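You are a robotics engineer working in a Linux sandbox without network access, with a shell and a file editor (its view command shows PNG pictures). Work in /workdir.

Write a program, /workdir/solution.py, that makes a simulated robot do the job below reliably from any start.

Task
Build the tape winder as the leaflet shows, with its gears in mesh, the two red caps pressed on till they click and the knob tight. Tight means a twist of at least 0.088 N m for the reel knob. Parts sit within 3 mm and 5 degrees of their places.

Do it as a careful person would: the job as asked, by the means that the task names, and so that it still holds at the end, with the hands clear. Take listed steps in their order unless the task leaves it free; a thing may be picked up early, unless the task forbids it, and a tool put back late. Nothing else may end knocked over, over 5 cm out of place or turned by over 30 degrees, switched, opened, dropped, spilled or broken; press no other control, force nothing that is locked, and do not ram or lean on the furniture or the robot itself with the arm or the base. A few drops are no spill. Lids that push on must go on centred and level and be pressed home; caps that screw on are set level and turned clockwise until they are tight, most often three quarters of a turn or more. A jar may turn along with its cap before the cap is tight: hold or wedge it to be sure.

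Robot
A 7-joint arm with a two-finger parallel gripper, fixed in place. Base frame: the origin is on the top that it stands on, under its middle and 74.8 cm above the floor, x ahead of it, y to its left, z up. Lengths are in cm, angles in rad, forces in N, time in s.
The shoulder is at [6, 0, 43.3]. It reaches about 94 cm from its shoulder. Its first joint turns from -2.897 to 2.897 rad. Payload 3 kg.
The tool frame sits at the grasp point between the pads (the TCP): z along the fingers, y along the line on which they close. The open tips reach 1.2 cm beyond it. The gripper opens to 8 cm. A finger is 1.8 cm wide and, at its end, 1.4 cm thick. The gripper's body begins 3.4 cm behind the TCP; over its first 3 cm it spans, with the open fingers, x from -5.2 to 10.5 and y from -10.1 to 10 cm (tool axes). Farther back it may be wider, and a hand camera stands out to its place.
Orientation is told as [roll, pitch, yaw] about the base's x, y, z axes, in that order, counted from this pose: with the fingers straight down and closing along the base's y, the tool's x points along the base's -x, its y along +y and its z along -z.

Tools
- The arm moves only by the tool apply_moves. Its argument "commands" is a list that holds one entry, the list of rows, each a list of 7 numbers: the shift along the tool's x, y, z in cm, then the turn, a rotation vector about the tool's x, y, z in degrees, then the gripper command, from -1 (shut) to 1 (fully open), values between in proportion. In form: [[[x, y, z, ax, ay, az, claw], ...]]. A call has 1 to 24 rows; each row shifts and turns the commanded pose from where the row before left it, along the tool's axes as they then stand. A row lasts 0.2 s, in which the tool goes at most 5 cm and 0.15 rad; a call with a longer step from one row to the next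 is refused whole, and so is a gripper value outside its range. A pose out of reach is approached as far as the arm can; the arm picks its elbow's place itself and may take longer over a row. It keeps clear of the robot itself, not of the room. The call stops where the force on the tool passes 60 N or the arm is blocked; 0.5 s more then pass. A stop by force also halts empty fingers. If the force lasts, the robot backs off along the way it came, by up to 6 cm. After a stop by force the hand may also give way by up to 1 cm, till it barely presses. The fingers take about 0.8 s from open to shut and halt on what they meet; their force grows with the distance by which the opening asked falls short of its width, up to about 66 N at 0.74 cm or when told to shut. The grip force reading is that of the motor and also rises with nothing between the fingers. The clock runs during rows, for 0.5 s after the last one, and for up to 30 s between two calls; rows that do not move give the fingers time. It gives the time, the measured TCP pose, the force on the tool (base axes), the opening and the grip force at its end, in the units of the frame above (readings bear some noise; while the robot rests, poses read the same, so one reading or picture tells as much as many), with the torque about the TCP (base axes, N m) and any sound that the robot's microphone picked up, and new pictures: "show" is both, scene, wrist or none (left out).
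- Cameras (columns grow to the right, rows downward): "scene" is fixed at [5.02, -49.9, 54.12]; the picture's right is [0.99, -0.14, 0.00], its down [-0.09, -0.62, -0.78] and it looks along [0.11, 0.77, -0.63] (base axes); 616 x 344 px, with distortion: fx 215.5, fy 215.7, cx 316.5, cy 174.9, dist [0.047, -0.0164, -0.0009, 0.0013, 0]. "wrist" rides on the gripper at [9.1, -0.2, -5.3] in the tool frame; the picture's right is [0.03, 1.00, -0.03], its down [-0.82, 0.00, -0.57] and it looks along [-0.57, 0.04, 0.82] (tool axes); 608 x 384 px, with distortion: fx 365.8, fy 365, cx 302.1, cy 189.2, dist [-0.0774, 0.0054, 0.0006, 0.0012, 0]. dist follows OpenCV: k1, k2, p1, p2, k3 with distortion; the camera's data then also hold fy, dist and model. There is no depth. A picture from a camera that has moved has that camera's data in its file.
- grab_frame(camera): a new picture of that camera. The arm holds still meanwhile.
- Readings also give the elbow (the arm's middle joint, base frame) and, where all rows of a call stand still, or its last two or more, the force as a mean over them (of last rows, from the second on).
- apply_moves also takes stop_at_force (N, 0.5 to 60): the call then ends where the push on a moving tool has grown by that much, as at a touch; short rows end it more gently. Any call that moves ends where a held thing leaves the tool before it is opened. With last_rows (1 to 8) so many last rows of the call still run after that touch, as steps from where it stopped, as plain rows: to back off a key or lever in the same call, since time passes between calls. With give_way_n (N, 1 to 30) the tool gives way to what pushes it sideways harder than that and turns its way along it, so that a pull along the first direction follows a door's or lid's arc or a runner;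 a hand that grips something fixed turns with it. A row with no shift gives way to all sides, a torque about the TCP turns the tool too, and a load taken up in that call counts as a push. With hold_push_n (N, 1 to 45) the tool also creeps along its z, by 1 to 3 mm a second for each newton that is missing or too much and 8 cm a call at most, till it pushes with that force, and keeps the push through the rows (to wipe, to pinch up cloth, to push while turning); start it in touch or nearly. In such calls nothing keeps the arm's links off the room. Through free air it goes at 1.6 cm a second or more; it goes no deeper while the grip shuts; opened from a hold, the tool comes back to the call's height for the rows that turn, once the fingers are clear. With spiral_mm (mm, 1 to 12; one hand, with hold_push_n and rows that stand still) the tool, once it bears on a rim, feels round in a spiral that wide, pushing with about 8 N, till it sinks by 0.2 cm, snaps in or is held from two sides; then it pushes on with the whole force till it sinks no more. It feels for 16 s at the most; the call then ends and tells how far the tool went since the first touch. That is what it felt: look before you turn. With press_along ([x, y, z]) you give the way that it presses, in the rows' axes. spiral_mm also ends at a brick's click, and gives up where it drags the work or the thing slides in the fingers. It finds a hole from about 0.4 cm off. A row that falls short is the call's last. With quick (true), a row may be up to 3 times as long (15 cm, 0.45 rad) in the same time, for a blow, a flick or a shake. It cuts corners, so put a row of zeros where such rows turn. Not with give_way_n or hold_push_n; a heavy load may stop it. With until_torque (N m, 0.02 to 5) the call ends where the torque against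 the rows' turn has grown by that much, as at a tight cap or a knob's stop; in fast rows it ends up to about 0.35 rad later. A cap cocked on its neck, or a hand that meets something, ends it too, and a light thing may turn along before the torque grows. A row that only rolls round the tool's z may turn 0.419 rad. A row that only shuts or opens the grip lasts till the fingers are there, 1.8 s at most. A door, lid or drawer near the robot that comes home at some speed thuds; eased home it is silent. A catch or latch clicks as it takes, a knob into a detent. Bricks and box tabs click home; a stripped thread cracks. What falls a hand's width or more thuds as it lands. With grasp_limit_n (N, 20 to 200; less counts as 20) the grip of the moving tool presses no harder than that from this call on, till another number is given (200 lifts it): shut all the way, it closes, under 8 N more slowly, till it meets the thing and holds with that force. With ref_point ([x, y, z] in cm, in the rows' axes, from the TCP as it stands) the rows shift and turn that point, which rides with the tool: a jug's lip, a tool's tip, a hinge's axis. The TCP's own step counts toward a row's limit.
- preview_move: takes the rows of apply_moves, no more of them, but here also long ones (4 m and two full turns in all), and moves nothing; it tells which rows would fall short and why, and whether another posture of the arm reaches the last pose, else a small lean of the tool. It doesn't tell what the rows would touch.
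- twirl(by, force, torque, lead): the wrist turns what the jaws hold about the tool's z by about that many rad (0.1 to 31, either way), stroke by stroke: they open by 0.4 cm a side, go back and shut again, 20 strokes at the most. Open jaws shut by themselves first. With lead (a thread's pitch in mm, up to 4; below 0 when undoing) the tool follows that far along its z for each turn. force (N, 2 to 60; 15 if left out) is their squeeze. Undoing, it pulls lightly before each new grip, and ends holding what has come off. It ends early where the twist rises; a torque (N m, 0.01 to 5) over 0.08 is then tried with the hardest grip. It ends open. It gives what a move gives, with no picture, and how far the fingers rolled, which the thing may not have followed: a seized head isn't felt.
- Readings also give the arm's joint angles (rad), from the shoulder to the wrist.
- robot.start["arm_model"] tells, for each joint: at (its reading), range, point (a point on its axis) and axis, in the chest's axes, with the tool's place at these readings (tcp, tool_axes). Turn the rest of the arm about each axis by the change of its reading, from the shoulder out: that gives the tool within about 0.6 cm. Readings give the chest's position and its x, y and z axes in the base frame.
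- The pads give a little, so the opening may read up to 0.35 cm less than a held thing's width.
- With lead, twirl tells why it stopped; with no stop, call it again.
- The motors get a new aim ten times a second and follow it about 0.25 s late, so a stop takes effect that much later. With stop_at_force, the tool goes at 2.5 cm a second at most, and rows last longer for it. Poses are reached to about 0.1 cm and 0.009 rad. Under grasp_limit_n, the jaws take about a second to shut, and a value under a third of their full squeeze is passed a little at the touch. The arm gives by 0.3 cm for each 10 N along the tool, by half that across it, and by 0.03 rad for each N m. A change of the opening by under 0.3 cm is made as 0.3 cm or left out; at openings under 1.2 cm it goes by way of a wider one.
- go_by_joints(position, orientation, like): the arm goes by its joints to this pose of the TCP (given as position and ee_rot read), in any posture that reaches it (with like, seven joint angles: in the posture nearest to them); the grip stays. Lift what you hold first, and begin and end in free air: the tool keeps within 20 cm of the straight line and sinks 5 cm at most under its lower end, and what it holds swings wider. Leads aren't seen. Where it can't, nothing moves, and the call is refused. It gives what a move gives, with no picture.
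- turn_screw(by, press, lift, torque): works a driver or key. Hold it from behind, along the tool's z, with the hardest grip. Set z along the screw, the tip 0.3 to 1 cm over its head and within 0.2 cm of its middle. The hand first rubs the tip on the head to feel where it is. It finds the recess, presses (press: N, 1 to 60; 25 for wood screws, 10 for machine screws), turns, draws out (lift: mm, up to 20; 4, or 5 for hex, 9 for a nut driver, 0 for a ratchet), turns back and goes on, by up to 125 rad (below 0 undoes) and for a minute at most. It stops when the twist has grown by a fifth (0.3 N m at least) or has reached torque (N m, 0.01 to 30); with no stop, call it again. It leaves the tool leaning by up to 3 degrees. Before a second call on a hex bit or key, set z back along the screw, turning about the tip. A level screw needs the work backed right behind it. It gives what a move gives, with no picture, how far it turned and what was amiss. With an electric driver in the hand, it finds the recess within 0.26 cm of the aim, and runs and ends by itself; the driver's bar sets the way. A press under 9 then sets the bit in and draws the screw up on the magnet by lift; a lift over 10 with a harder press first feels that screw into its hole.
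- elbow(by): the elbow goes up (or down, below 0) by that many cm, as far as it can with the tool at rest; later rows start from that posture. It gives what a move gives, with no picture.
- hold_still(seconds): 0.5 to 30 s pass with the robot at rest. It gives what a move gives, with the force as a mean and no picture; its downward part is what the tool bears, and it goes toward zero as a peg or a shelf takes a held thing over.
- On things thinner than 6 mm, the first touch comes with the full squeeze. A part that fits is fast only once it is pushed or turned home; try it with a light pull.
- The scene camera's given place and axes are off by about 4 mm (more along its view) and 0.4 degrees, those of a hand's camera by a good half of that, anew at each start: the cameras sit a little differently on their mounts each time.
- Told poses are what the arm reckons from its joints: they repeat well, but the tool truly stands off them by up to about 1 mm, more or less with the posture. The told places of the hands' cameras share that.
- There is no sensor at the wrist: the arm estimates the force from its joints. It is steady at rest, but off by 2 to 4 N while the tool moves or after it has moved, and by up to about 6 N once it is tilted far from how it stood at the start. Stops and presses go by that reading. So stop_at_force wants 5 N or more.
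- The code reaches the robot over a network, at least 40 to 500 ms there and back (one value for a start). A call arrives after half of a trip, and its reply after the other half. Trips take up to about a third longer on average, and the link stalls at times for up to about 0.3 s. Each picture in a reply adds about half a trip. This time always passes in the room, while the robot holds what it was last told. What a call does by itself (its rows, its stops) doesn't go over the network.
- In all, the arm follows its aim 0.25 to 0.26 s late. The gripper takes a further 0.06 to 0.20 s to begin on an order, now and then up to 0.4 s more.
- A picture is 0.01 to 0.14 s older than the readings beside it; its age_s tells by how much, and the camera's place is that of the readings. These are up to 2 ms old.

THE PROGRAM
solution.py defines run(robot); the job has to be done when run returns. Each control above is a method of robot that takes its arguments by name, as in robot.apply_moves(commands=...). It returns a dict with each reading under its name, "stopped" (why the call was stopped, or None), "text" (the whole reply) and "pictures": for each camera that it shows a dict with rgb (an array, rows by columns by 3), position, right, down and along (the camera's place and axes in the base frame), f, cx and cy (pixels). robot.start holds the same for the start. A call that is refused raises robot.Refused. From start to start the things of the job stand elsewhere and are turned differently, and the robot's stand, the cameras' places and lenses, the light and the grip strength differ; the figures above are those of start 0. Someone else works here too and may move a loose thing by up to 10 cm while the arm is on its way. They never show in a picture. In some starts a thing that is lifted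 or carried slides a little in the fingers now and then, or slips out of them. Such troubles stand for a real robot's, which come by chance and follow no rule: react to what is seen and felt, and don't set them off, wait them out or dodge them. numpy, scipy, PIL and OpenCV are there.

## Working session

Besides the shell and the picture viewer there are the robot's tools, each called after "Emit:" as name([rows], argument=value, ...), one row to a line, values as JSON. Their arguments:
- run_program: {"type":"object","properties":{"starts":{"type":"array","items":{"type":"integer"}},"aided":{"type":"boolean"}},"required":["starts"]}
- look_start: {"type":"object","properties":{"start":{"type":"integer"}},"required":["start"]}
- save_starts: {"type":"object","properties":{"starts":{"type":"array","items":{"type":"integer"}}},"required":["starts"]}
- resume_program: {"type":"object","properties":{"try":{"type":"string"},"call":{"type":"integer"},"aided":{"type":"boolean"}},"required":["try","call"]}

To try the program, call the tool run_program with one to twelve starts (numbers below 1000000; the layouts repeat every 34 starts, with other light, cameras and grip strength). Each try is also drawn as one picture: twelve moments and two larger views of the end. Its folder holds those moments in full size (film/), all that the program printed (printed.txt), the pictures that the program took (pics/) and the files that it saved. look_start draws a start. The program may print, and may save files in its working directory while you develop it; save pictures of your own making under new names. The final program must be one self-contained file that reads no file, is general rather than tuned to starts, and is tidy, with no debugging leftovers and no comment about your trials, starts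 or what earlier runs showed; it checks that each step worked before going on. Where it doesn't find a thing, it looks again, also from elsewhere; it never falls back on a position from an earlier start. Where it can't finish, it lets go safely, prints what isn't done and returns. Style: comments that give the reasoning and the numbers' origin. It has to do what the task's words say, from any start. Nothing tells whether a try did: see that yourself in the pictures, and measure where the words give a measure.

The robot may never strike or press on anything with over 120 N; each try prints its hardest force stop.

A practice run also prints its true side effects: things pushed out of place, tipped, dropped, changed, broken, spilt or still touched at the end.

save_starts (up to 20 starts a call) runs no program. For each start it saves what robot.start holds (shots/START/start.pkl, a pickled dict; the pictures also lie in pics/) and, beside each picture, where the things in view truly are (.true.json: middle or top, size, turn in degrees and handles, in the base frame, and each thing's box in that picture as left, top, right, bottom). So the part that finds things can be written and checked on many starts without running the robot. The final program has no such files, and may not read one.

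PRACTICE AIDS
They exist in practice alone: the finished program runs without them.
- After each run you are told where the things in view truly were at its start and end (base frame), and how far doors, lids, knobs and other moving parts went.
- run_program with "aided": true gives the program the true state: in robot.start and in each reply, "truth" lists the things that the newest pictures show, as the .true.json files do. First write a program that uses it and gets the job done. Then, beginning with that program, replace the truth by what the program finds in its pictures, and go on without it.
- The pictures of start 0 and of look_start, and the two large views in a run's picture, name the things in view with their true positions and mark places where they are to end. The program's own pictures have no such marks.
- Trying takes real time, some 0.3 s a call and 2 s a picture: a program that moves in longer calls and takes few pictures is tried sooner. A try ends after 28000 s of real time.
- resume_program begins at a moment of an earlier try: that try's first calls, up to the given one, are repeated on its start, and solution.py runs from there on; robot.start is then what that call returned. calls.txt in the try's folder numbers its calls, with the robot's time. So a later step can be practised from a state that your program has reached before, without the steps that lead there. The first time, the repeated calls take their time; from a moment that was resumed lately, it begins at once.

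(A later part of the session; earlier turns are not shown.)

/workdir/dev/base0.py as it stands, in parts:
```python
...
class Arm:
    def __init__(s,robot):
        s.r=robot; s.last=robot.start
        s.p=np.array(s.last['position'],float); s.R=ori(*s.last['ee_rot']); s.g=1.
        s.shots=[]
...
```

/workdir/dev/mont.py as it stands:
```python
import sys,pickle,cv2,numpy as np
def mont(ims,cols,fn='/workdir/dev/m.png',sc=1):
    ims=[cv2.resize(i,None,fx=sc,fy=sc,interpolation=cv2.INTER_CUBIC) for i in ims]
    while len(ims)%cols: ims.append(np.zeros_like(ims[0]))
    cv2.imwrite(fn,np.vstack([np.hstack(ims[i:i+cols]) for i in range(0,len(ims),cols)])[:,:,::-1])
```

```bash
cd /workdir/dev; sed -n 1,52p ../runs/005_start0/printed.txt | cut -c1-150; python3 -c "
from mont import *
S=pickle.load(open('../runs/005_start0/shots.pkl','rb'))
mont([S[i]['rgb'][::-1,::-1] for i in (0,2,4,6,8,9,14,16,18,20,24,26)],3,'m2.png')
"
```

```text
cal [51.6 20.2 16. ] [51.61, 20.15, 16.0] [0.002, 0.002, 0.241] [0.08, 0.405, 0.293, 2.379, -0.3, 0.389, 0.389]
cal [51.6 20.2 16. ] [51.55, 20.24, 15.98] [-0.002, -0.002, -0.555] [0.267, 0.387, 0.133, 2.386, -0.143, 0.374, 1.077]
cal [51.6 20.2 16. ] [51.63, 20.2, 15.97] [0.0, 0.0, -1.307] [0.394, 0.386, 0.019, 2.386, -0.019, 0.372, 1.737]
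cal [51.6 20.2 16. ] [51.58, 20.24, 15.95] [0.002, 0.0, 1.051] [-0.086, 0.436, 0.442, 2.367, -0.459, 0.415, -0.305]
cal [51.6 20.2 16. ] [51.58, 20.23, 15.97] [0.0, 0.002, 1.819] [-0.251, 0.48, 0.593, 2.353, -0.628, 0.461, -0.956]
cal [51.6 20.2 16. ] [51.53, 20.26, 15.97] [0.0, 0.005, 2.547] [-0.375, 0.531, 0.709, 2.339, -0.761, 0.504, -1.592]
cal [51.6 20.2 16. ] [51.6, 20.2, 16.0] [-0.003, 0.002, -3.039] [-0.496, 0.593, 0.819, 2.325, -0.873, 0.557, -2.225]
cal [51.6 20.2 16. ] [51.62, 20.25, 15.96] [-0.002, 0.002, 1.74] [-0.232, 0.476, 0.574, 2.353, -0.609, 0.452, -0.89]
caltilt [51.26 23.74 11.86] [51.33, 23.79, 11.92] [-0.002, 0.499, 1.815] [0.243, 0.616, 0.344, 2.119, -0.951, 0.869, -0.482]
caltilt [53.05 16.54 11.69] [53.02, 16.63, 11.64] [-0.004, -0.297, 1.813] [-0.585, 0.735, 0.728, 2.33, -0.552, 0.333, -1.265]
caltilt [49.73 16.73 11.69] [49.76, 16.78, 11.71] [0.002, -0.302, 0.941] [-0.11, 0.538, 0.34, 2.567, -0.246, -0.161, -0.529]
caltilt [47.94 18.75 11.69] [47.95, 18.82, 11.7] [0.005, -0.298, 0.241] [0.475, 0.504, 0.047, 2.602, 0.368, -0.272, -0.098]
caltilt [55.14 20.55 11.86] [55.14, 20.6, 11.9] [-0.002, 0.497, 0.248] [0.585, 0.738, -0.222, 1.824, 0.237, 1.105, -0.026]
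caltilt [52.89 18.99 12.38] [52.86, 19.06, 12.31] [-0.002, 0.3, -0.459] [0.606, 0.565, -0.248, 2.161, 0.552, 0.719, 0.37]
pin [46.35 18.04 10.09] [46.33, 18.1, 10.12] [-0.002, -0.246, 1.819] [-0.091, 0.529, 0.44, 2.529, 0.264, 0.117, -1.785]
pin [46.47 19.35 10.09] [46.5, 19.39, 10.05] [0.003, -0.002, 1.145] [0.654, 0.494, -0.134, 2.487, 0.393, 0.178, -0.995]
pin [50.72 17.38 10.06] [50.76, 17.34, 10.07] [-0.002, -0.248, 1.819] [-0.042, 0.562, 0.358, 2.402, 0.29, 0.209, -1.838]
pin [50.   19.38 10.02] [50.05, 19.45, 10.05] [0.002, 0.002, 1.14] [0.609, 0.536, -0.14, 2.388, 0.312, 0.236, -0.956]
pin [52.64 21.36 10.12] [52.65, 21.46, 10.12] [-0.003, -0.248, 1.818] [0.073, 0.6, 0.314, 2.3, 0.293, 0.25, -1.77]
pin [53.61 21.98 10.16] [53.6, 22.06, 10.14] [0.003, 0.005, 1.141] [0.628, 0.597, -0.157, 2.241, 0.278, 0.326, -0.908]
pin [59.28 21.85 10.1 ] [59.31, 21.9, 10.03] [0.002, -0.251, 1.819] [0.126, 0.693, 0.23, 2.068, 0.272, 0.394, -1.766]
pin [59.67 22.89 10.18] [59.71, 22.88, 10.22] [-0.003, 0.002, 1.138] [0.586, 0.695, -0.164, 2.033, 0.244, 0.433, -0.902]
finger7.99 [52.  8. 14.] [51.96, 8.06, 14.02] [0.0, -0.002, 0.245] [0.627, 0.424, -0.368, 2.461, 0.497, 0.318, -0.433]
finger6.01 [52.  8. 14.] [51.96, 8.06, 14.02] [0.0, -0.002, 0.245] [0.627, 0.424, -0.368, 2.461, 0.497, 0.316, -0.433]
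finger3.99 [52.  8. 14.] [51.96, 8.06, 14.02] [0.0, -0.002, 0.245] [0.627, 0.424, -0.368, 2.461, 0.497, 0.316, -0.433]
finger2.01 [52.  8. 14.] [51.96, 8.06, 14.02] [0.0, -0.002, 0.245] [0.627, 0.424, -0.368, 2.461, 0.497, 0.316, -0.433]
finger0.00 [52.  8. 14.] [51.96, 8.06, 14.02] [0.0, -0.002, 0.245] [0.627, 0.424, -0.368, 2.461, 0.497, 0.316, -0.433]
large gear [53.91 -0.92  6.65] [53.87, -0.93, 6.62] [-0.002, 0.098, -0.902] [0.499, 0.707, -0.417, 2.255, 0.932, 0.442, 0.178]
large gear [56.86  1.57  6.63] [56.89, 1.58, 6.72] [-0.003, 0.555, 0.197] [0.464, 0.888, -0.424, 1.82, 0.304, 1.075, -0.333]
large gear [53.52  2.45  6.53] [53.48, 2.47, 6.56] [0.0, -0.148, 1.201] [0.017, 0.632, 0.096, 2.356, 0.702, 0.117, -1.803]
idler gear [41.79 -1.78  6.54] [41.82, -1.73, 6.58] [-0.002, 0.105, -0.904] [0.365, 0.553, -0.22, 2.569, 1.194, 0.222, -0.113]
idler gear [45.1   0.2   6.68] [45.04, 0.28, 6.75] [-0.002, 0.555, 0.199] [0.508, 0.681, -0.408, 2.272, 0.281, 0.819, -0.342]
idler gear [41.46  0.    6.6 ] [41.45, 0.07, 6.72] [0.0, -0.145, 1.199] [-0.122, 0.565, 0.274, 2.525, 1.625, -0.017, -2.719]
reel gear [66.75 22.22 10.  ] [66.7, 22.3, 9.95] [-0.002, 0.105, -0.901] [0.742, 0.902, -0.44, 1.702, 0.689, 0.738, 0.801]
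reel gear [71.56 23.7   7.93] [71.64, 23.78, 7.9] [-0.002, 0.007, 0.196] [0.616, 1.028, -0.319, 1.473, 0.422, 0.716, -0.077]
reel gear [66.57 21.41 10.09] [66.62, 21.47, 10.05] [0.0, -0.147, 1.198] [0.377, 0.789, -0.037, 1.852, 0.333, 0.424, -1.145]
crank [35.36 17.61 10.02] [35.37, 17.66, 10.15] [-0.003, 0.103, -0.899] [0.906, 0.4, -0.175, 2.683, 1.229, 0.182, 0.421]
crank [39.39 18.59 10.22] [39.44, 18.66, 10.3] [-0.002, 0.555, 0.201] [0.853, 0.545, -0.353, 2.332, 0.433, 0.892, -0.08]
crank [35.22 16.54 10.07] [35.26, 16.62, 10.13] [0.005, -0.148, 1.197] [0.48, 0.438, 0.218, 2.581, 1.948, -0.014, -2.473]
lower flange [70.46  9.24  6.5 ] [70.49, 9.33, 6.47] [0.0, 0.105, -0.895] [0.539, 1.009, -0.456, 1.618, 0.737, 0.756, 0.579]
lower flange [74.36 11.7   6.83] [74.39, 11.77, 6.77] [0.001, 0.007, 0.2] [0.454, 1.049, -0.333, 1.477, 0.459, 0.703, -0.281]
lower flange [70.06 11.53  6.63] [70.07, 11.58, 6.58] [0.007, -0.15, 1.203] [0.23, 0.895, -0.054, 1.751, 0.403, 0.454, -1.365]
label tape coil [83.08 18.93  6.52] [82.88, 18.99, 13.06] [-0.002, 0.101, -0.897] [0.257, 1.438, -0.122, 0.482, 0.22, 1.274, 1.065]
label tape coil [87.06 21.3   6.63] [82.82, 20.02, 13.31] [0.014, 0.08, -0.689] [0.264, 1.456, -0.098, 0.443, 0.178, 1.285, 0.887]
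label tape coil [82.71 20.97  6.62] [79.94, 23.22, 13.58] [0.073, -0.11, 0.302] [0.223, 1.072, 0.101, 1.196, -0.016, 0.77, -0.028]
upper flange [77.78 30.43  6.52] [82.63, 27.81, 21.22] [0.075, 0.072, -0.812] [0.332, 1.328, -0.016, 0.49, 0.115, 1.286, 1.112]
upper flange [81.76 32.8   6.63] [82.31, 28.67, 21.43] [0.075, 0.037, -0.628] [0.318, 1.29, 0.08, 0.555, -0.005, 1.255, 0.969]
upper flange [77.41 32.47  6.62] [79.16, 31.7, 21.57] [0.07, -0.194, 0.358] [0.257, 0.97, 0.211, 1.206, -0.147, 0.785, 0.089]
guide roller [78.46 10.04  6.7 ] [63.32, 15.76, 20.09] [-0.002, 0.185, -1.731] [0.291, 0.466, -0.04, 2.094, 0.374, 0.538, 1.67]
guide roller [82.36 12.5   7.03] [67.74, 14.54, 20.36] [0.07, 0.039, -0.632] [0.169, 0.559, 0.054, 1.911, 0.079, 0.646, 0.785]
guide roller [78.11 12.49  6.65] [64.88, 17.63, 20.25] [0.075, -0.19, 0.356] [0.077, 0.494, 0.201, 2.108, -0.002, 0.367, -0.117]
STOP stopped in row 7: the arm was blocked; the commanded pose is now the measured one
```

View /workdir/dev/m2.png

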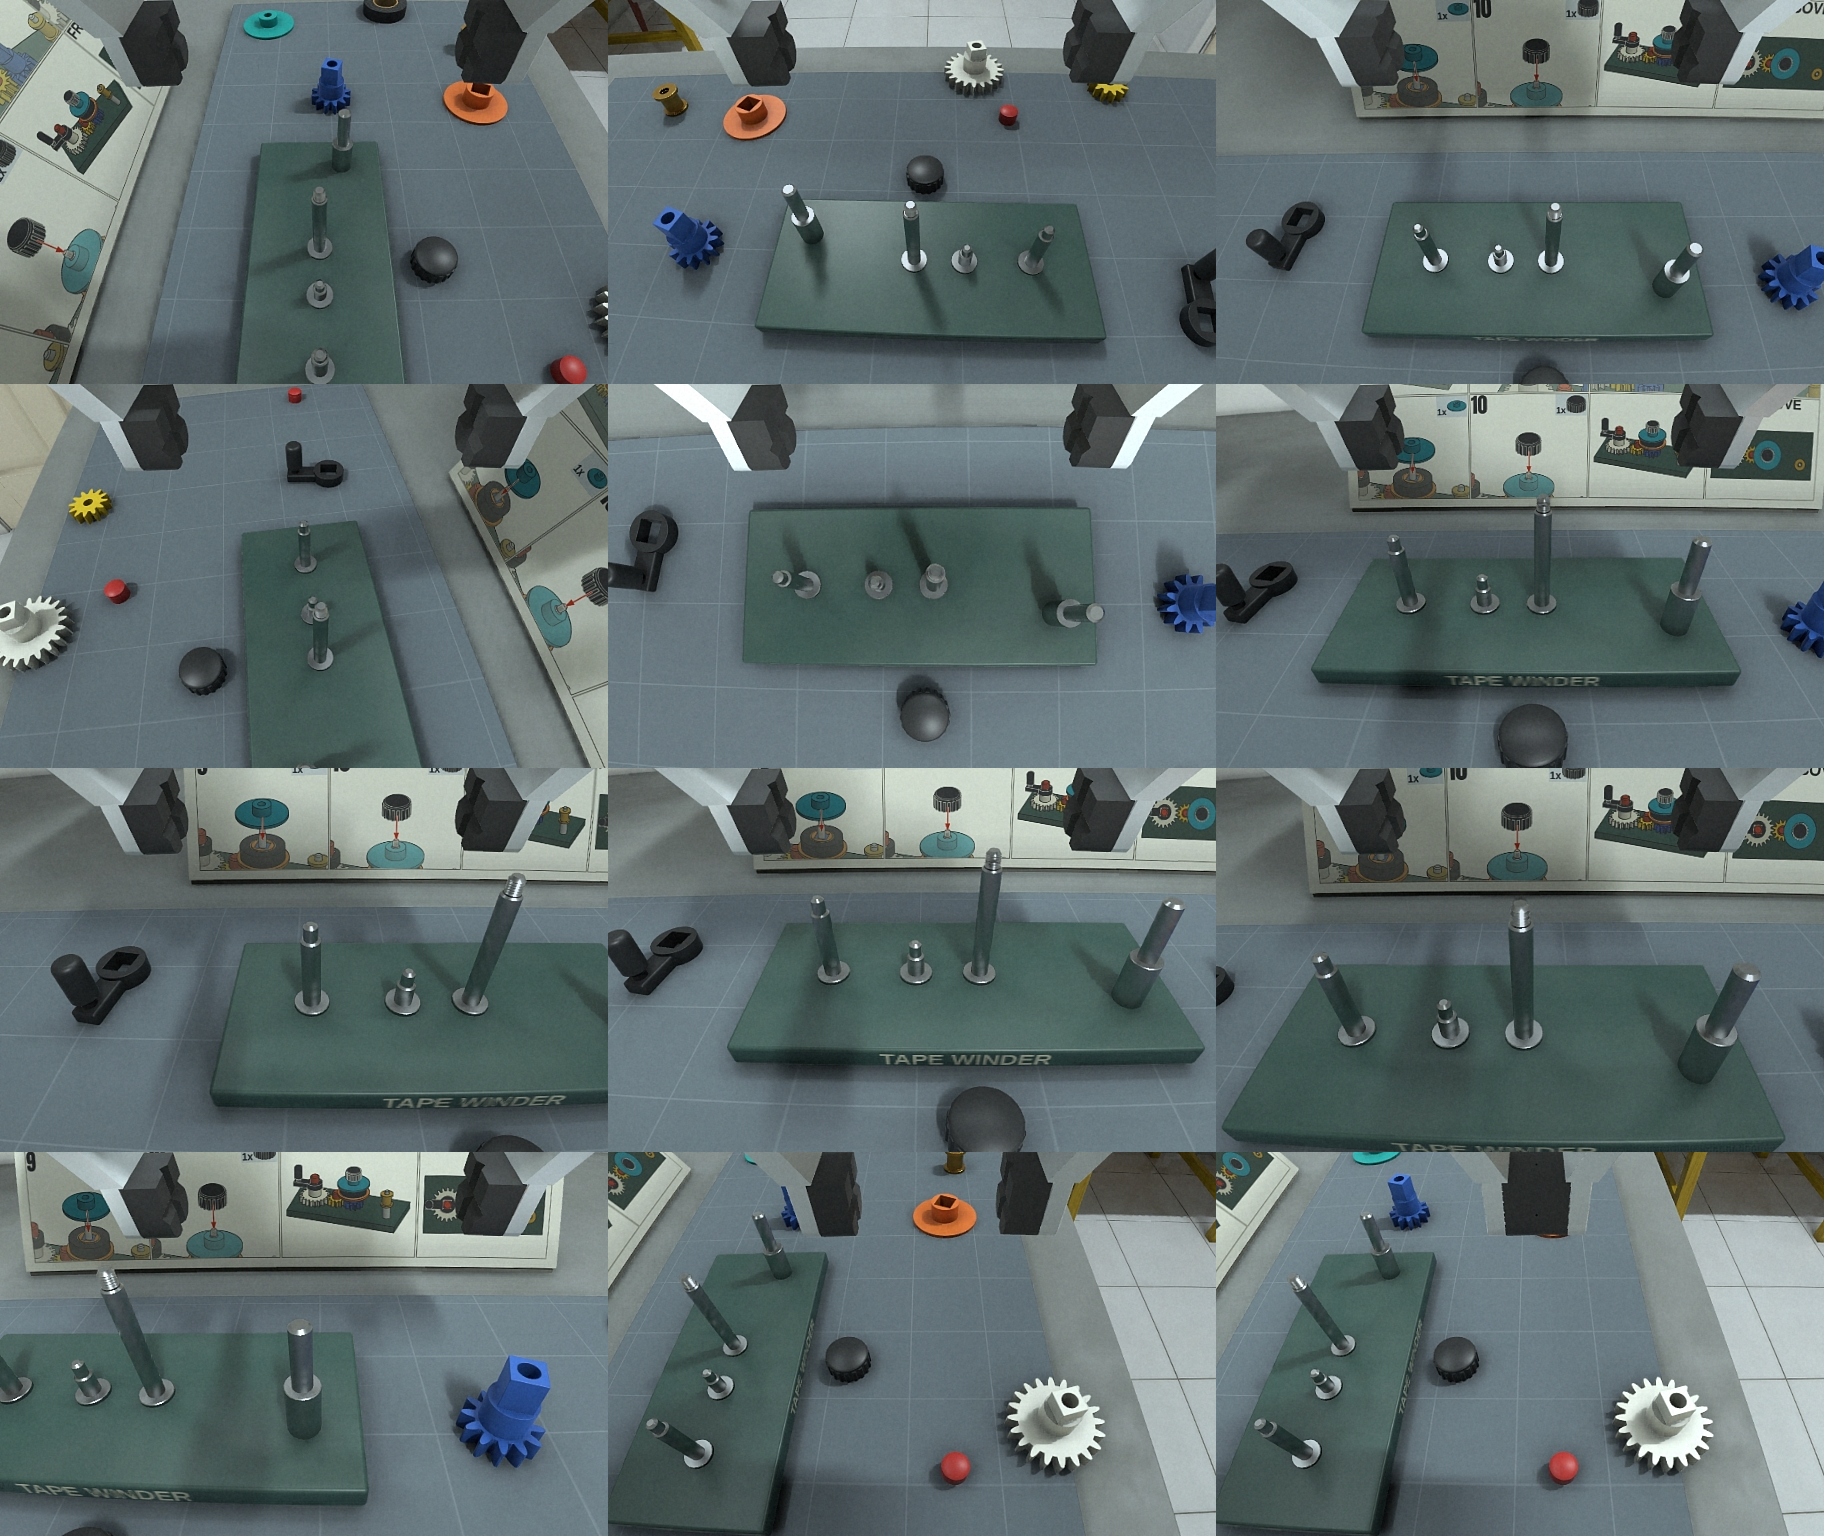

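```bash
cd /workdir/dev; cat > vis.py <<'E'
import numpy as np, cv2
from scipy.spatial.transform import Rotation
X,Y,Z=np.eye(3)
DOWN=np.diag([-1.,1,-1])
def turn(v): return cv2.Rodrigues(np.asarray(v,float))[0]
def ori(roll=0,pitch=0,yaw=0): return Rotation.from_euler('xyz',[roll,pitch,yaw]).as_matrix()@DOWN
def unit(v): return v/np.maximum(np.linalg.norm(v,axis=-1,keepdims=True),1e-12)
class Pose:
    def __init__(s,R=np.eye(3),p=(0,0,0)): s.R=np.array(R,float); s.p=np.array(p,float)
    def __matmul__(s,o): return Pose(s.R@o.R,s.R@o.p+s.p)
    def inv(s): return Pose(s.R.T,-s.R.T@s.p)
    def out(s,P): return np.asarray(P,float)@s.R.T+s.p
    def into(s,P): return (np.asarray(P,float)-s.p)@s.R
class View:
    def __init__(s,pic,tool=None,mount=None):
        s.rgb=pic['rgb']; s.img=cv2.GaussianBlur(s.rgb.astype(np.float32),(0,0),0.6)
        U,_,Vt=np.linalg.svd(np.column_stack([pic['right'],pic['down'],pic['along']]))
        s.told=Pose(U@Vt,pic['position']); s.mount=mount if mount is not None else Pose()
        s.f=np.array([pic['f'],pic.get('fy',pic['f'])]); s.c=np.array([pic['cx'],pic['cy']]); s.dist=np.array(pic['dist'],float)
        s.tool=tool
    @property
    def cam(s): return s.told@s.mount
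    def project(s,P):
        Q=s.cam.into(P); z=np.maximum(Q[...,2],1e-3); x,y=Q[...,0]/z,Q[...,1]/z
        k1,k2,p1,p2,k3=s.dist; r=np.minimum(x*x+y*y,4); g=1+r*(k1+r*(k2+r*k3))
        return np.stack([x*g+2*p1*x*y+p2*(r+2*x*x),y*g+p1*(r+2*y*y)+2*p2*x*y],-1)*s.f+s.c
    def ray(s,uv):
        K=np.array([[s.f[0],0,s.c[0]],[0,s.f[1],s.c[1]],[0,0,1]])
        q=cv2.undistortPointsIter(np.array(uv,float).reshape(-1,1,2),K,s.dist,None,None,(3,30,1e-6)).reshape(-1,2)
        return unit(np.c_[q,np.ones(len(q))])@s.cam.R.T
STEP=0.12
def line(a,b,step=STEP):
    a,b=np.array(a,float),np.array(b,float); n=max(1,int(np.linalg.norm(b-a)/step+0.37))
    return np.c_[a+np.outer((np.arange(n)+.5)/n,b-a),np.tile(unit(b-a),(n,1))]
def ring(r,z,at=(0,0)):
    n=int(2*np.pi*r/STEP)+1; a=np.arange(n)*2*np.pi/n; c,s=np.cos(a),np.sin(a)
    return np.c_[at[0]+r*c,at[1]+r*s,np.full(n,z),-s,c,0*a]
def loop(poly,z,step=STEP): return np.vstack([line([*a,z],[*b,z],step) for a,b in zip(poly,np.roll(poly,-1,0))])
def box(x0,x1,y0,y1): return np.array([[x0,y0],[x1,y0],[x1,y1],[x0,y1]],float)
def square(w): return box(-w/2,w/2,-w/2,w/2)
def teeth(n,flank):
    half=[(r,np.arcsin(w/2/r)) for r,w in flank]
    one=[(r,-a) for r,a in half]+half[::-1]
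    return np.array([[r*np.cos(a+k*2*np.pi/n),r*np.sin(a+k*2*np.pi/n)] for k in range(n) for r,a in one])
class Round:
    def __init__(s,r,z0,z1,at=(0,0)):
        s.r,s.z0,s.z1,s.at=r,z0,z1,np.array(at,float); s.fixed=np.vstack([ring(r,z0,at),ring(r,z1,at)])
    def edges(s,eye):
        d=eye[:2]-s.at; L=np.hypot(*d)
        if L<1.05*s.r: return s.fixed
        out=[s.fixed]
        for a in np.arctan2(d[1],d[0])+np.array([-1,1])*np.arccos(s.r/L):
            q=s.at+s.r*np.array([np.cos(a),np.sin(a)]); out.append(line([*q,s.z0],[*q,s.z1]))
        return np.vstack(out)
    def inside(s,P): return (P[...,2]>s.z0)&(P[...,2]<s.z1-.01)&(np.hypot(P[...,0]-s.at[0],P[...,1]-s.at[1])<s.r-.01)
class Prism:
    def __init__(s,poly,z0,z1,step=STEP):
        s.poly,s.z0,s.z1=poly,z0,z1; s.at=poly.mean(0)
        s.fixed=np.vstack([loop(poly,z0,step),loop(poly,z1,step)])
        q=loop(poly,0,.02)[:,:2]-s.at; a=np.arctan2(q[:,1],q[:,0]); o=np.argsort(a); s.a,s.rr=a[o],np.hypot(*q.T)[o]
        t=unit(np.roll(poly,-1,0)-poly); s.n1=np.c_[t[:,1],-t[:,0]]; s.n0=np.roll(s.n1,1,0)
        s.up=np.array([line([*q,z0],[*q,z1]) for q in poly])
    def edges(s,eye):
        d=eye[:2]-s.poly
        k=((s.n0*s.n1).sum(1)<.6)|((s.n0*d).sum(1)*(s.n1*d).sum(1)<0)
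        return np.vstack([s.fixed,s.up[k].reshape(-1,6)])
    def inside(s,P):
        x,y=P[...,0]-s.at[0],P[...,1]-s.at[1]
        return (P[...,2]>s.z0)&(P[...,2]<s.z1-.01)&(np.hypot(x,y)<np.interp(np.arctan2(y,x),s.a,s.rr)-.015)
MARCH=np.r_[0.05,0.1,np.arange(0.2,7,0.17)]
class Model:
    def __init__(s,solids,marks=()): s.solids,s.marks=solids,list(marks)
    def all_edges(s,eye): return np.vstack([k.edges(eye) for k in s.solids]+s.marks)
    def hides(s,P,eye):
        Q=P[:,None]+unit(eye-P)[:,None]*MARCH[:,None]
        return np.any([k.inside(Q).any(1) for k in s.solids],0)
def measure(view,P,T,reach):
    uv=view.project(P); t=view.project(P+T*.01)-uv
    J=np.stack([(view.project(P+e*.01)-uv)*100 for e in np.eye(3)],-1)
    t=unit(t); n=np.c_[-t[:,1],t[:,0]]
    off=np.arange(-reach-1,reach+1.01,.5)
    prof=0
    for a in(-.8,.8):
        q=(uv[:,None]+n[:,None]*off[:,None]+a*t[:,None]).astype(np.float32)
        prof=prof+cv2.remap(view.img,q[...,0],q[...,1],cv2.INTER_CUBIC,borderMode=cv2.BORDER_REPLICATE)/2
    g=np.linalg.norm(prof[:,2:]-prof[:,:-2],axis=2); off=off[1:-1]
    pk=(g[:,1:-1]>=g[:,:-2])&(g[:,1:-1]>g[:,2:])
    sc=pk*np.sqrt(g[:,1:-1])*np.exp(-(off[1:-1]/reach)**2)
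    i=sc.argmax(1)+1; k=np.arange(len(P)); a,b,c=g[k,i-1],g[k,i],g[k,i+1]
    d=off[i]+.5*.5*(a-c)/np.minimum(a-2*b+c,-1e-6)
    h,w_=view.img.shape[:2]
    ok=(sc.max(1)>0)&(uv[:,0]>3)&(uv[:,0]<w_-4)&(uv[:,1]>3)&(uv[:,1]<h-4)
    return np.where(ok,d,0),ok*b*b/(b*b+100),np.einsum('ni,nij->nj',n,J),uv,n
E
cat > metro.py <<'E'
from vis import *
from mont import *
def load(fn,mount):
    S=pickle.load(open(fn,'rb')); V=[]
    for s in S:
        v=View(s,Pose(ori(*s['ee_rot']),s['tcp']),mount); v.tag=s['tag']; v.truth=s.get('truth'); V.append(v)
    return V
def fmask(v,uv): return (uv[:,1]>292)&((uv[:,0]<160)|(uv[:,0]>412))
def metro(build,par,pose,scale,V,free,reaches,dof=range(6),cal=False,per=0.03,intr=False,verbose=True):
    par=dict(par); nv=len(V); offs=np.zeros((nv,3))
    for reach in reaches:
        M=build(**par); Ms=[build(**{**par,k:par[k]+1e-5}) for k in free]
        A=[];b=[];W=[]
        for vi,v in enumerate(V):
            ps=Pose(pose.R,pose.p+offs[vi]); eye=ps.into(v.cam.p)/scale
            E=M.all_edges(eye); k=~M.hides(E[:,:3],eye)
            P=ps.out(E[k,:3]*scale); d,w,g,uv,n=measure(v,P,E[k,3:]@pose.R.T,reach); w=w*~fmask(v,uv)
            cols=[np.c_[g,np.cross(P-pose.p,g)][:,list(dof)]]
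            for m in Ms:
                E2=m.all_edges(eye)
                cols.append((((E2[k,:3]-E[k,:3])*1e5*scale@pose.R.T)*g).sum(1) if E2.shape==E.shape else 0*d)
            o=np.zeros((len(d),3*nv)); o[:,3*vi:3*vi+3]=g; cols.append(o)
            if cal: cols+=[-g@v.cam.R,-np.cross(P-v.cam.p,g)@v.cam.R]
            if intr: cols+=[((uv-v.c)*n).sum(1),n,((uv-v.c)*n).sum(1)*(((uv-v.c)/v.f)**2).sum(1)]
            A.append(np.column_stack(cols));b.append(d);W.append(w)
        A=np.vstack(A);b=np.concatenate(b);W=np.concatenate(W); x=np.zeros(A.shape[1]); nd=len(dof);nf=len(free)
        reg=np.full(len(x),1e-2); reg[nd:nd+nf]=300; sl=slice(nd+nf,nd+nf+3*nv); reg[sl]=4/per**2; pr=np.zeros(len(x)); pr[sl]=-offs.ravel()
        for it in range(6):
            r=b-A@x; w=W/(1+(r/(0.22*reach))**2)
            x=np.linalg.solve(A.T@(A*w[:,None])+np.diag(reg),A.T@(w*b)+reg*pr)
        dp=np.zeros(6);dp[list(dof)]=x[:nd]; pose=Pose(turn(dp[3:])@pose.R,pose.p+dp[:3])
        for k,dx in zip(free,x[nd:]): par[k]+=dx
        offs+=x[sl].reshape(-1,3); y=x[sl.stop:]
        if cal:
            m=V[0].mount; m2=m@Pose(turn(y[3:6]),y[:3]); m.R,m.p=m2.R,m2.p
        if intr:
            for v in V: v.f=v.f*(1+y[6]); v.c=v.c+y[7:9]; v.dist[0]+=y[9]
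    if verbose:
        print('rms',np.sqrt((w*r*r).sum()/w.sum()).round(3),'pose',pose.p.round(3),np.degrees(Rotation.from_matrix(pose.R).as_euler('xyz')).round(2))
        print({k:round(float(par[k]),3) for k in free})
    return par,pose,offs
def overlay(v,M,pose,scale,sc=4,size=None):
    eye=pose.into(v.cam.p)/scale; E=M.all_edges(eye); E=E[~M.hides(E[:,:3],eye)]
    uv=v.project(pose.out(E[:,:3]*scale))
    if size:
        c=(uv.max(0)+uv.min(0))/2; sc=size/(np.ptp(uv,axis=0).max()*1.25); o=c-size/sc/2; sz=(size,size)
    else: o=np.zeros(2); sz=(int(608*sc),int(384*sc))
    im=cv2.warpAffine(v.rgb,np.array([[sc,0,-o[0]*sc],[0,sc,-o[1]*sc]]),sz,flags=cv2.INTER_CUBIC)
    im=(255*(im/255.)**0.7).astype(np.uint8)
    for q in (uv-o)*sc: cv2.circle(im,(int(round(q[0])),int(round(q[1]))),1,(255,0,255),-1)
    return im[::-1,::-1].copy()
E
cat > m_base.py <<'E'
from metro import *
mount=Pose(); V=load('../runs/005_start0/shots.pkl',mount)[:22]
def build(L,Wd,H,x1,x2,x3,x4,y4,rw,hw,rp,rt,a1,b1,a2,b2,a3,b3,rq,a4,b4,rt3):
    S=[Prism(box(-L,L,-Wd,Wd),0.05,H,0.3)]
    for x,a,b,r in((x1,a1,b1,rt),(x2,a2,b2,rt),(x3,a3,b3,rt3)):
        S+=[Round(rw,1.2,hw,(x,0)),Round(rp,hw,a,(x,0)),Round(r,a+0.1,b,(x,0))]
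    S+=[Round(rq,1.2,a4,(x4,y4)),Round(rp,a4,b4,(x4,y4))]
    return Model(S)
par=dict(L=10,Wd=4.5,H=1.15,x1=-6.5,x2=-2.4,x3=0.7,x4=7.5,y4=-1.6,rw=.7,hw=1.35,rp=.4,rt=.28,a1=4.7,b1=5.4,a2=2.3,b2=3.0,a3=6.8,b3=7.7,rq=.65,a4=3.6,b4=6.2,rt3=.3)
pose=Pose(turn(Z*np.radians(14)),[51.6,20.2,0.03]); s=0.957
par,pose,o=metro(build,par,pose,s,V,[],[8,8,6,5,4],cal=True,per=0.003)
par,pose,o=metro(build,par,pose,s,V,list(par),[5,5,4,4,3,3,2,2,1.5,1.5],cal=True)
print(mount.p,np.degrees(Rotation.from_matrix(mount.R).as_rotvec()),o.round(3))
pickle.dump((mount.R,mount.p),open('mount0.pkl','wb'))
mont([overlay(V[i],build(**par),Pose(pose.R,pose.p+o[i]),s,3)[150:] for i in(16,18)],1)
par,pose,o=metro(build,par,pose,s,V,list(par),[2,2,1.5,1.5,1.5],cal=True,intr=True)
print(mount.p,np.degrees(Rotation.from_matrix(mount.R).as_rotvec()),V[0].f,V[0].c,V[0].dist)
E
time python3 m_base.py
```

```text
rms 0.803 pose [51.732 20.231  0.223] [ 0.03  0.49 14.36]
{}
rms 0.235 pose [51.545 20.196  0.37 ] [ 0.12  0.03 14.28]
{'L': 9.969, 'Wd': 4.418, 'H': 0.97, 'x1': -6.192, 'x2': -2.13, 'x3': 0.93, 'x4': 7.609, 'y4': -1.602, 'rw': 0.776, 'hw': 1.214, 'rp': 0.394, 'rt': 0.277, 'a1': 4.64, 'b1': 5.313, 'a2': 2.233, 'b2': 2.902, 'a3': 6.665, 'b3': 7.445, 'rq': 0.693, 'a4': 3.415, 'b4': 6.128, 'rt3': 0.196}
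[0.18148838 0.17831289 0.07933158] [ 0.18901644 -0.03841673 -0.04713173] [[-0.    -0.032 -0.017]
 [-0.007 -0.007 -0.002]
 [-0.009  0.027 -0.008]
 [ 0.012  0.011  0.003]
 [-0.024  0.002  0.01 ]
 [-0.002 -0.012  0.001]
 [-0.006 -0.01  -0.004]
 [ 0.02  -0.018  0.   ]
 [-0.008 -0.017 -0.001]
 [-0.005 -0.026 -0.024]
 [ 0.018 -0.012  0.006]
 [ 0.001  0.002 -0.004]
 [ 0.003  0.021 -0.01 ]
 [-0.011 -0.001 -0.002]
 [ 0.006  0.004 -0.008]
 [-0.003  0.022  0.012]
 [-0.013  0.018  0.006]
 [ 0.    -0.006  0.008]
 [ 0.011 -0.007 -0.007]
 [ 0.005  0.022  0.002]
 [ 0.009 -0.003  0.023]
 [ 0.004  0.023  0.016]]
rms 0.235 pose [51.547 20.197  0.371] [ 0.13  0.03 14.28]
{'L': 9.969, 'Wd': 4.418, 'H': 0.97, 'x1': -6.193, 'x2': -2.131, 'x3': 0.929, 'x4': 7.609, 'y4': -1.601, 'rw': 0.776, 'hw': 1.214, 'rp': 0.394, 'rt': 0.277, 'a1': 4.64, 'b1': 5.313, 'a2': 2.233, 'b2': 2.903, 'a3': 6.667, 'b3': 7.448, 'rq': 0.693, 'a4': 3.416, 'b4': 6.13, 'rt3': 0.196}
[0.17526893 0.18091114 0.06903828] [ 0.18776542 -0.08109524 -0.04984274] [365.96618585 365.16582241] [301.69457363 189.24599605] [-0.07705064  0.0054      0.0006      0.0012      0.        ]
real	0m14.242s
user	0m16.341s
sys	0m0.566s
```

View /workdir/dev/m.png

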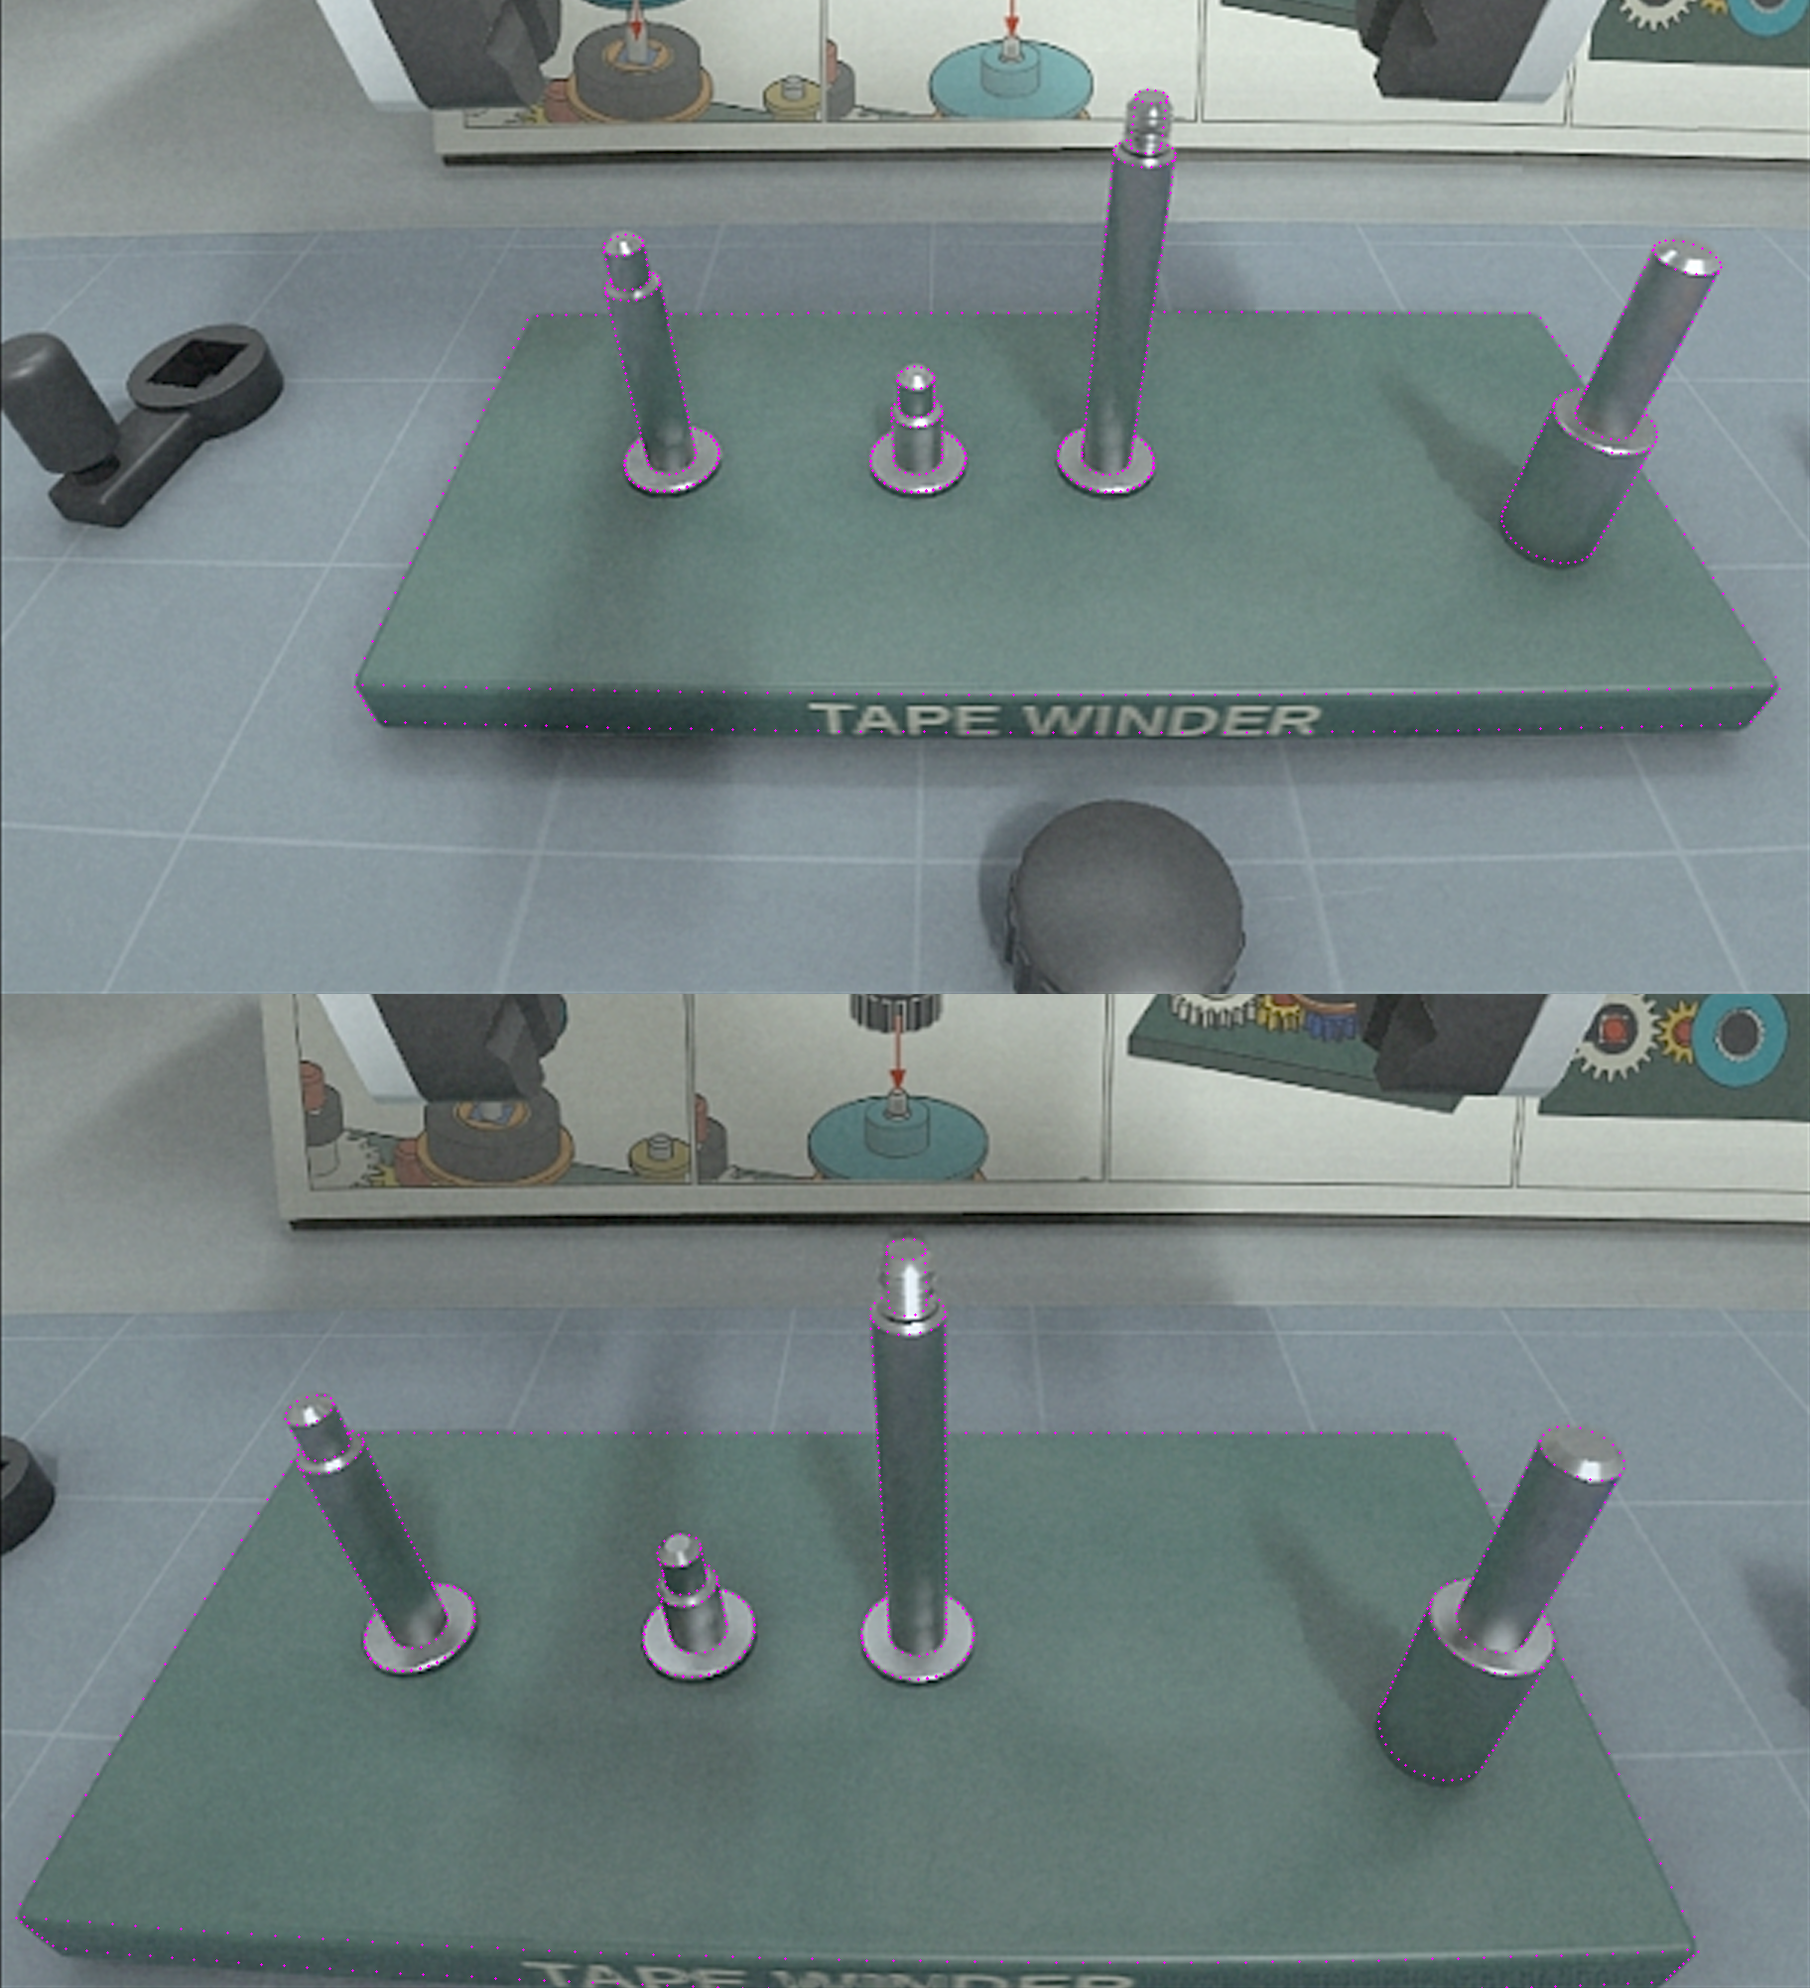

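```bash
cd /workdir/dev; cat > m_parts.py <<'E'
from metro import *
mount=Pose(*pickle.load(open('mount0.pkl','rb'))); V=load('../runs/005_start0/shots.pkl',mount); V4=load('../runs/004_start0/shots.pkl',mount)
TR={t['name']:t for t in __import__('json').load(open('../shots/0/pics/000_scene.true.json'))['things']}
def gear(n):
    def b(r0,w0,r1,w1,r2,w2,h,rh=0,hh=0,w=0,H=0,rb=.43,ph=0):
        c,s_=np.cos(ph),np.sin(ph)
        S=[Prism(teeth(n,[(r0,w0),(r1,w1),(r2,w2)])@np.array([[c,s_],[-s_,c]]),0,h)]
        if rh: S+=[Round(rh,h,hh),Prism(square(w),hh,H)]
        return Model(S,[ring(rb,H or h)])
    return b
D={'large gear':(gear(20),dict(r0=2.19,w0=.42,r1=2.5,w1=.34,r2=2.75,w2=.12,h=1,rh=.95,hh=2.4,w=1.3,H=3.4,rb=.43,ph=0),['r1']),
'idler gear':(gear(12),dict(r0=1.19,w0=.4,r1=1.5,w1=.34,r2=1.75,w2=.12,h=1,rb=.43),['r1']),
'reel gear':(gear(12),dict(r0=1.19,w0=.4,r1=1.5,w1=.34,r2=1.75,w2=.12,h=1,rh=1,hh=2.4,w=1.3,H=4.0,rb=.43,ph=0),['r1']),
'crank':(lambda r,h,w,L,wa,ha,xk,rk,z0,z1:Model([Round(r,0,h),Prism(box(-L,-1,-wa,wa),0,ha),Round(rk,z0,z1,(-xk,0))],[loop(square(w),h)]),dict(r=1.3,h=1,w=1.38,L=3.65,wa=.5,ha=.6,xk=3,rk=.65,z0=.9,z1=3.5),[]),
'lower flange':(lambda R,h,r,H,w:Model([Round(R,0,h),Round(r,h,H)],[loop(square(w),H)]),dict(R=2.8,h=.3,r=1.15,H=1.7,w=1.38),[]),
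'label tape coil':(lambda R,H,r,r2:Model([Round(R,0,H)],[ring(r,H),ring(r2,H)]),dict(R=2.4,H=1.35,r=1.22,r2=1.38),[]),
'upper flange':(lambda R,h,r,H,rb:Model([Round(R,0,h),Round(r,h,H)],[ring(rb,H)]),dict(R=2.8,h=.3,r=.95,H=1.3,rb=.43),[]),
'guide roller':(lambda R,h,r,h2,H,rb:Model([Round(R,0,h),Round(r,h,h2),Round(R,h2,H)],[ring(rb,H)]),dict(R=1.1,h=.25,r=.8,h2=1.95,H=2.2,rb=.43),[]),
'spindle cap':(lambda R,H:Model([Round(R,0,H)]),dict(R=.75,H=1.1),[]),
'reel knob':(lambda R,H:Model([Round(R,0,H)]),dict(R=1.35,H=1.25),[])}
ims=[];s=.957
for name,(b,par,fix) in D.items():
    t=TR[name]; R=turn(Z*np.radians(t['yaw'])); p=np.array([*t['centre'][:2],0.03])
    if name=='crank': p+=R[:,0]*1.17*s
    c=[]
    for v in V+(V4 if name!='reel knob' else []):
        uv=v.project(p+Z)
        if 40<uv[0]<570 and 40<uv[1]<(335 if 200<uv[0]<380 else 250) and not v.tag.startswith('fing'): c.append((np.linalg.norm(v.cam.p-p),v))
    c.sort(key=lambda x:x[0]); W=[v for _,v in c[:7]]
    print(name,t['centre'],t['yaw'],[round(d) for d,_ in c[:7]])
    par,pose,o=metro(b,par,Pose(R,p),s,W,[],[5,4,3],dof=[0,1,2,5],verbose=False)
    par,pose,o=metro(b,par,pose,s,W,[k for k in par if k not in fix],[4,4,3,3,2,2,1.5,1.5,1.5],dof=[0,1,2,5])
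    ims+=[overlay(W[i],b(**par),Pose(pose.R,pose.p+o[i]),s,size=360) for i in (0,2)]
mont(ims,5)
E
time python3 m_parts.py
```

```text
large gear [52.7, 1.1, 1.7] 29.0 [13, 14, 15, 16, 18, 20, 22]
rms 0.215 pose [5.2655e+01 1.1310e+00 3.4000e-02] [ 0.    0.   28.75]
{'r0': 2.183, 'w0': 0.421, 'w1': 0.336, 'r2': 2.746, 'w2': 0.131, 'h': 0.984, 'rh': 1.046, 'hh': 2.393, 'w': 1.384, 'H': 3.385, 'rb': 0.433, 'ph': 0.001}
idler gear [41.0, -0.2, 0.5] 166.0 [14, 14, 14, 16, 21]
rms 0.208 pose [ 4.0942e+01 -2.0100e-01  1.2000e-02] [  0.     0.   165.83]
{'r0': 1.184, 'w0': 0.427, 'w1': 0.338, 'r2': 1.746, 'w2': 0.127, 'h': 0.982, 'rb': 0.43}
reel gear [66.7, 23.0, 2.0] 175.0 [14, 16, 18, 18, 18, 21, 28]
rms 0.229 pose [6.6735e+01 2.2992e+01 4.1000e-02] [  0.     0.   175.57]
{'r0': 1.191, 'w0': 0.416, 'w1': 0.344, 'r2': 1.748, 'w2': 0.102, 'h': 0.979, 'rh': 1.043, 'hh': 2.362, 'w': 1.381, 'H': 3.98, 'rb': 0.431, 'ph': -0.003}
crank [35.4, 18.3, 1.8] 95.0 [15, 18, 18, 19, 19, 20, 22]
rms 0.251 pose [35.271 19.377  0.066] [ 0.    0.   95.03]
{'r': 1.342, 'h': 0.953, 'w': 1.478, 'L': 3.659, 'wa': 0.652, 'ha': 0.733, 'xk': 3.006, 'rk': 0.688, 'z0': 0.869, 'z1': 3.375}
lower flange [69.5, 11.0, 0.9] 170.0 [10, 13, 14, 14, 14, 28, 29]
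rms 0.189 pose [69.453 11.006  0.074] [  0.    0.  170.2]
{'R': 2.781, 'h': 0.269, 'r': 1.186, 'H': 1.672, 'w': 1.486}
label tape coil [82.2, 20.6, 0.7] -39.0 [14, 20, 21, 21, 31, 31, 32]
rms 0.149 pose [8.2202e+01 2.0582e+01 5.9000e-02] [  0.     0.   141.07]
{'R': 2.391, 'H': 1.321, 'r': 1.25, 'r2': 1.389}
upper flange [76.9, 32.1, 0.7] -170.0 [14, 20, 22, 28, 33, 37, 41]
rms 0.154 pose [7.6922e+01 3.2028e+01 6.1000e-02] [  0.     0.   -71.83]
{'R': 2.783, 'h': 0.274, 'r': 0.975, 'H': 1.267, 'rb': 0.422}
guide roller [77.5, 11.8, 1.1] -137.0 [15, 17, 24, 24, 32, 32, 32]
rms 0.215 pose [7.7453e+01 1.1749e+01 2.1000e-02] [  0.    0.  -54.6]
{'R': 1.084, 'h': 0.267, 'r': 0.79, 'h2': 2.178, 'H': 2.18, 'rb': 0.428}
spindle cap [48.9, 5.9, 0.6] -152.0 [12, 13, 14, 14, 16, 17, 18]
rms 0.16 pose [48.875  5.856  0.055] [  0.     0.   -37.78]
{'R': 0.746, 'H': 1.028}
reel knob [53.7, 13.5, 0.7] 65.0 [17, 18, 18, 19, 19, 19, 19]
rms 0.323 pose [5.3708e+01 1.3559e+01 4.8000e-02] [ 0.    0.   20.75]
{'R': 1.381, 'H': 1.159}
real	0m6.080s
user	0m10.089s
sys	0m0.331s
```

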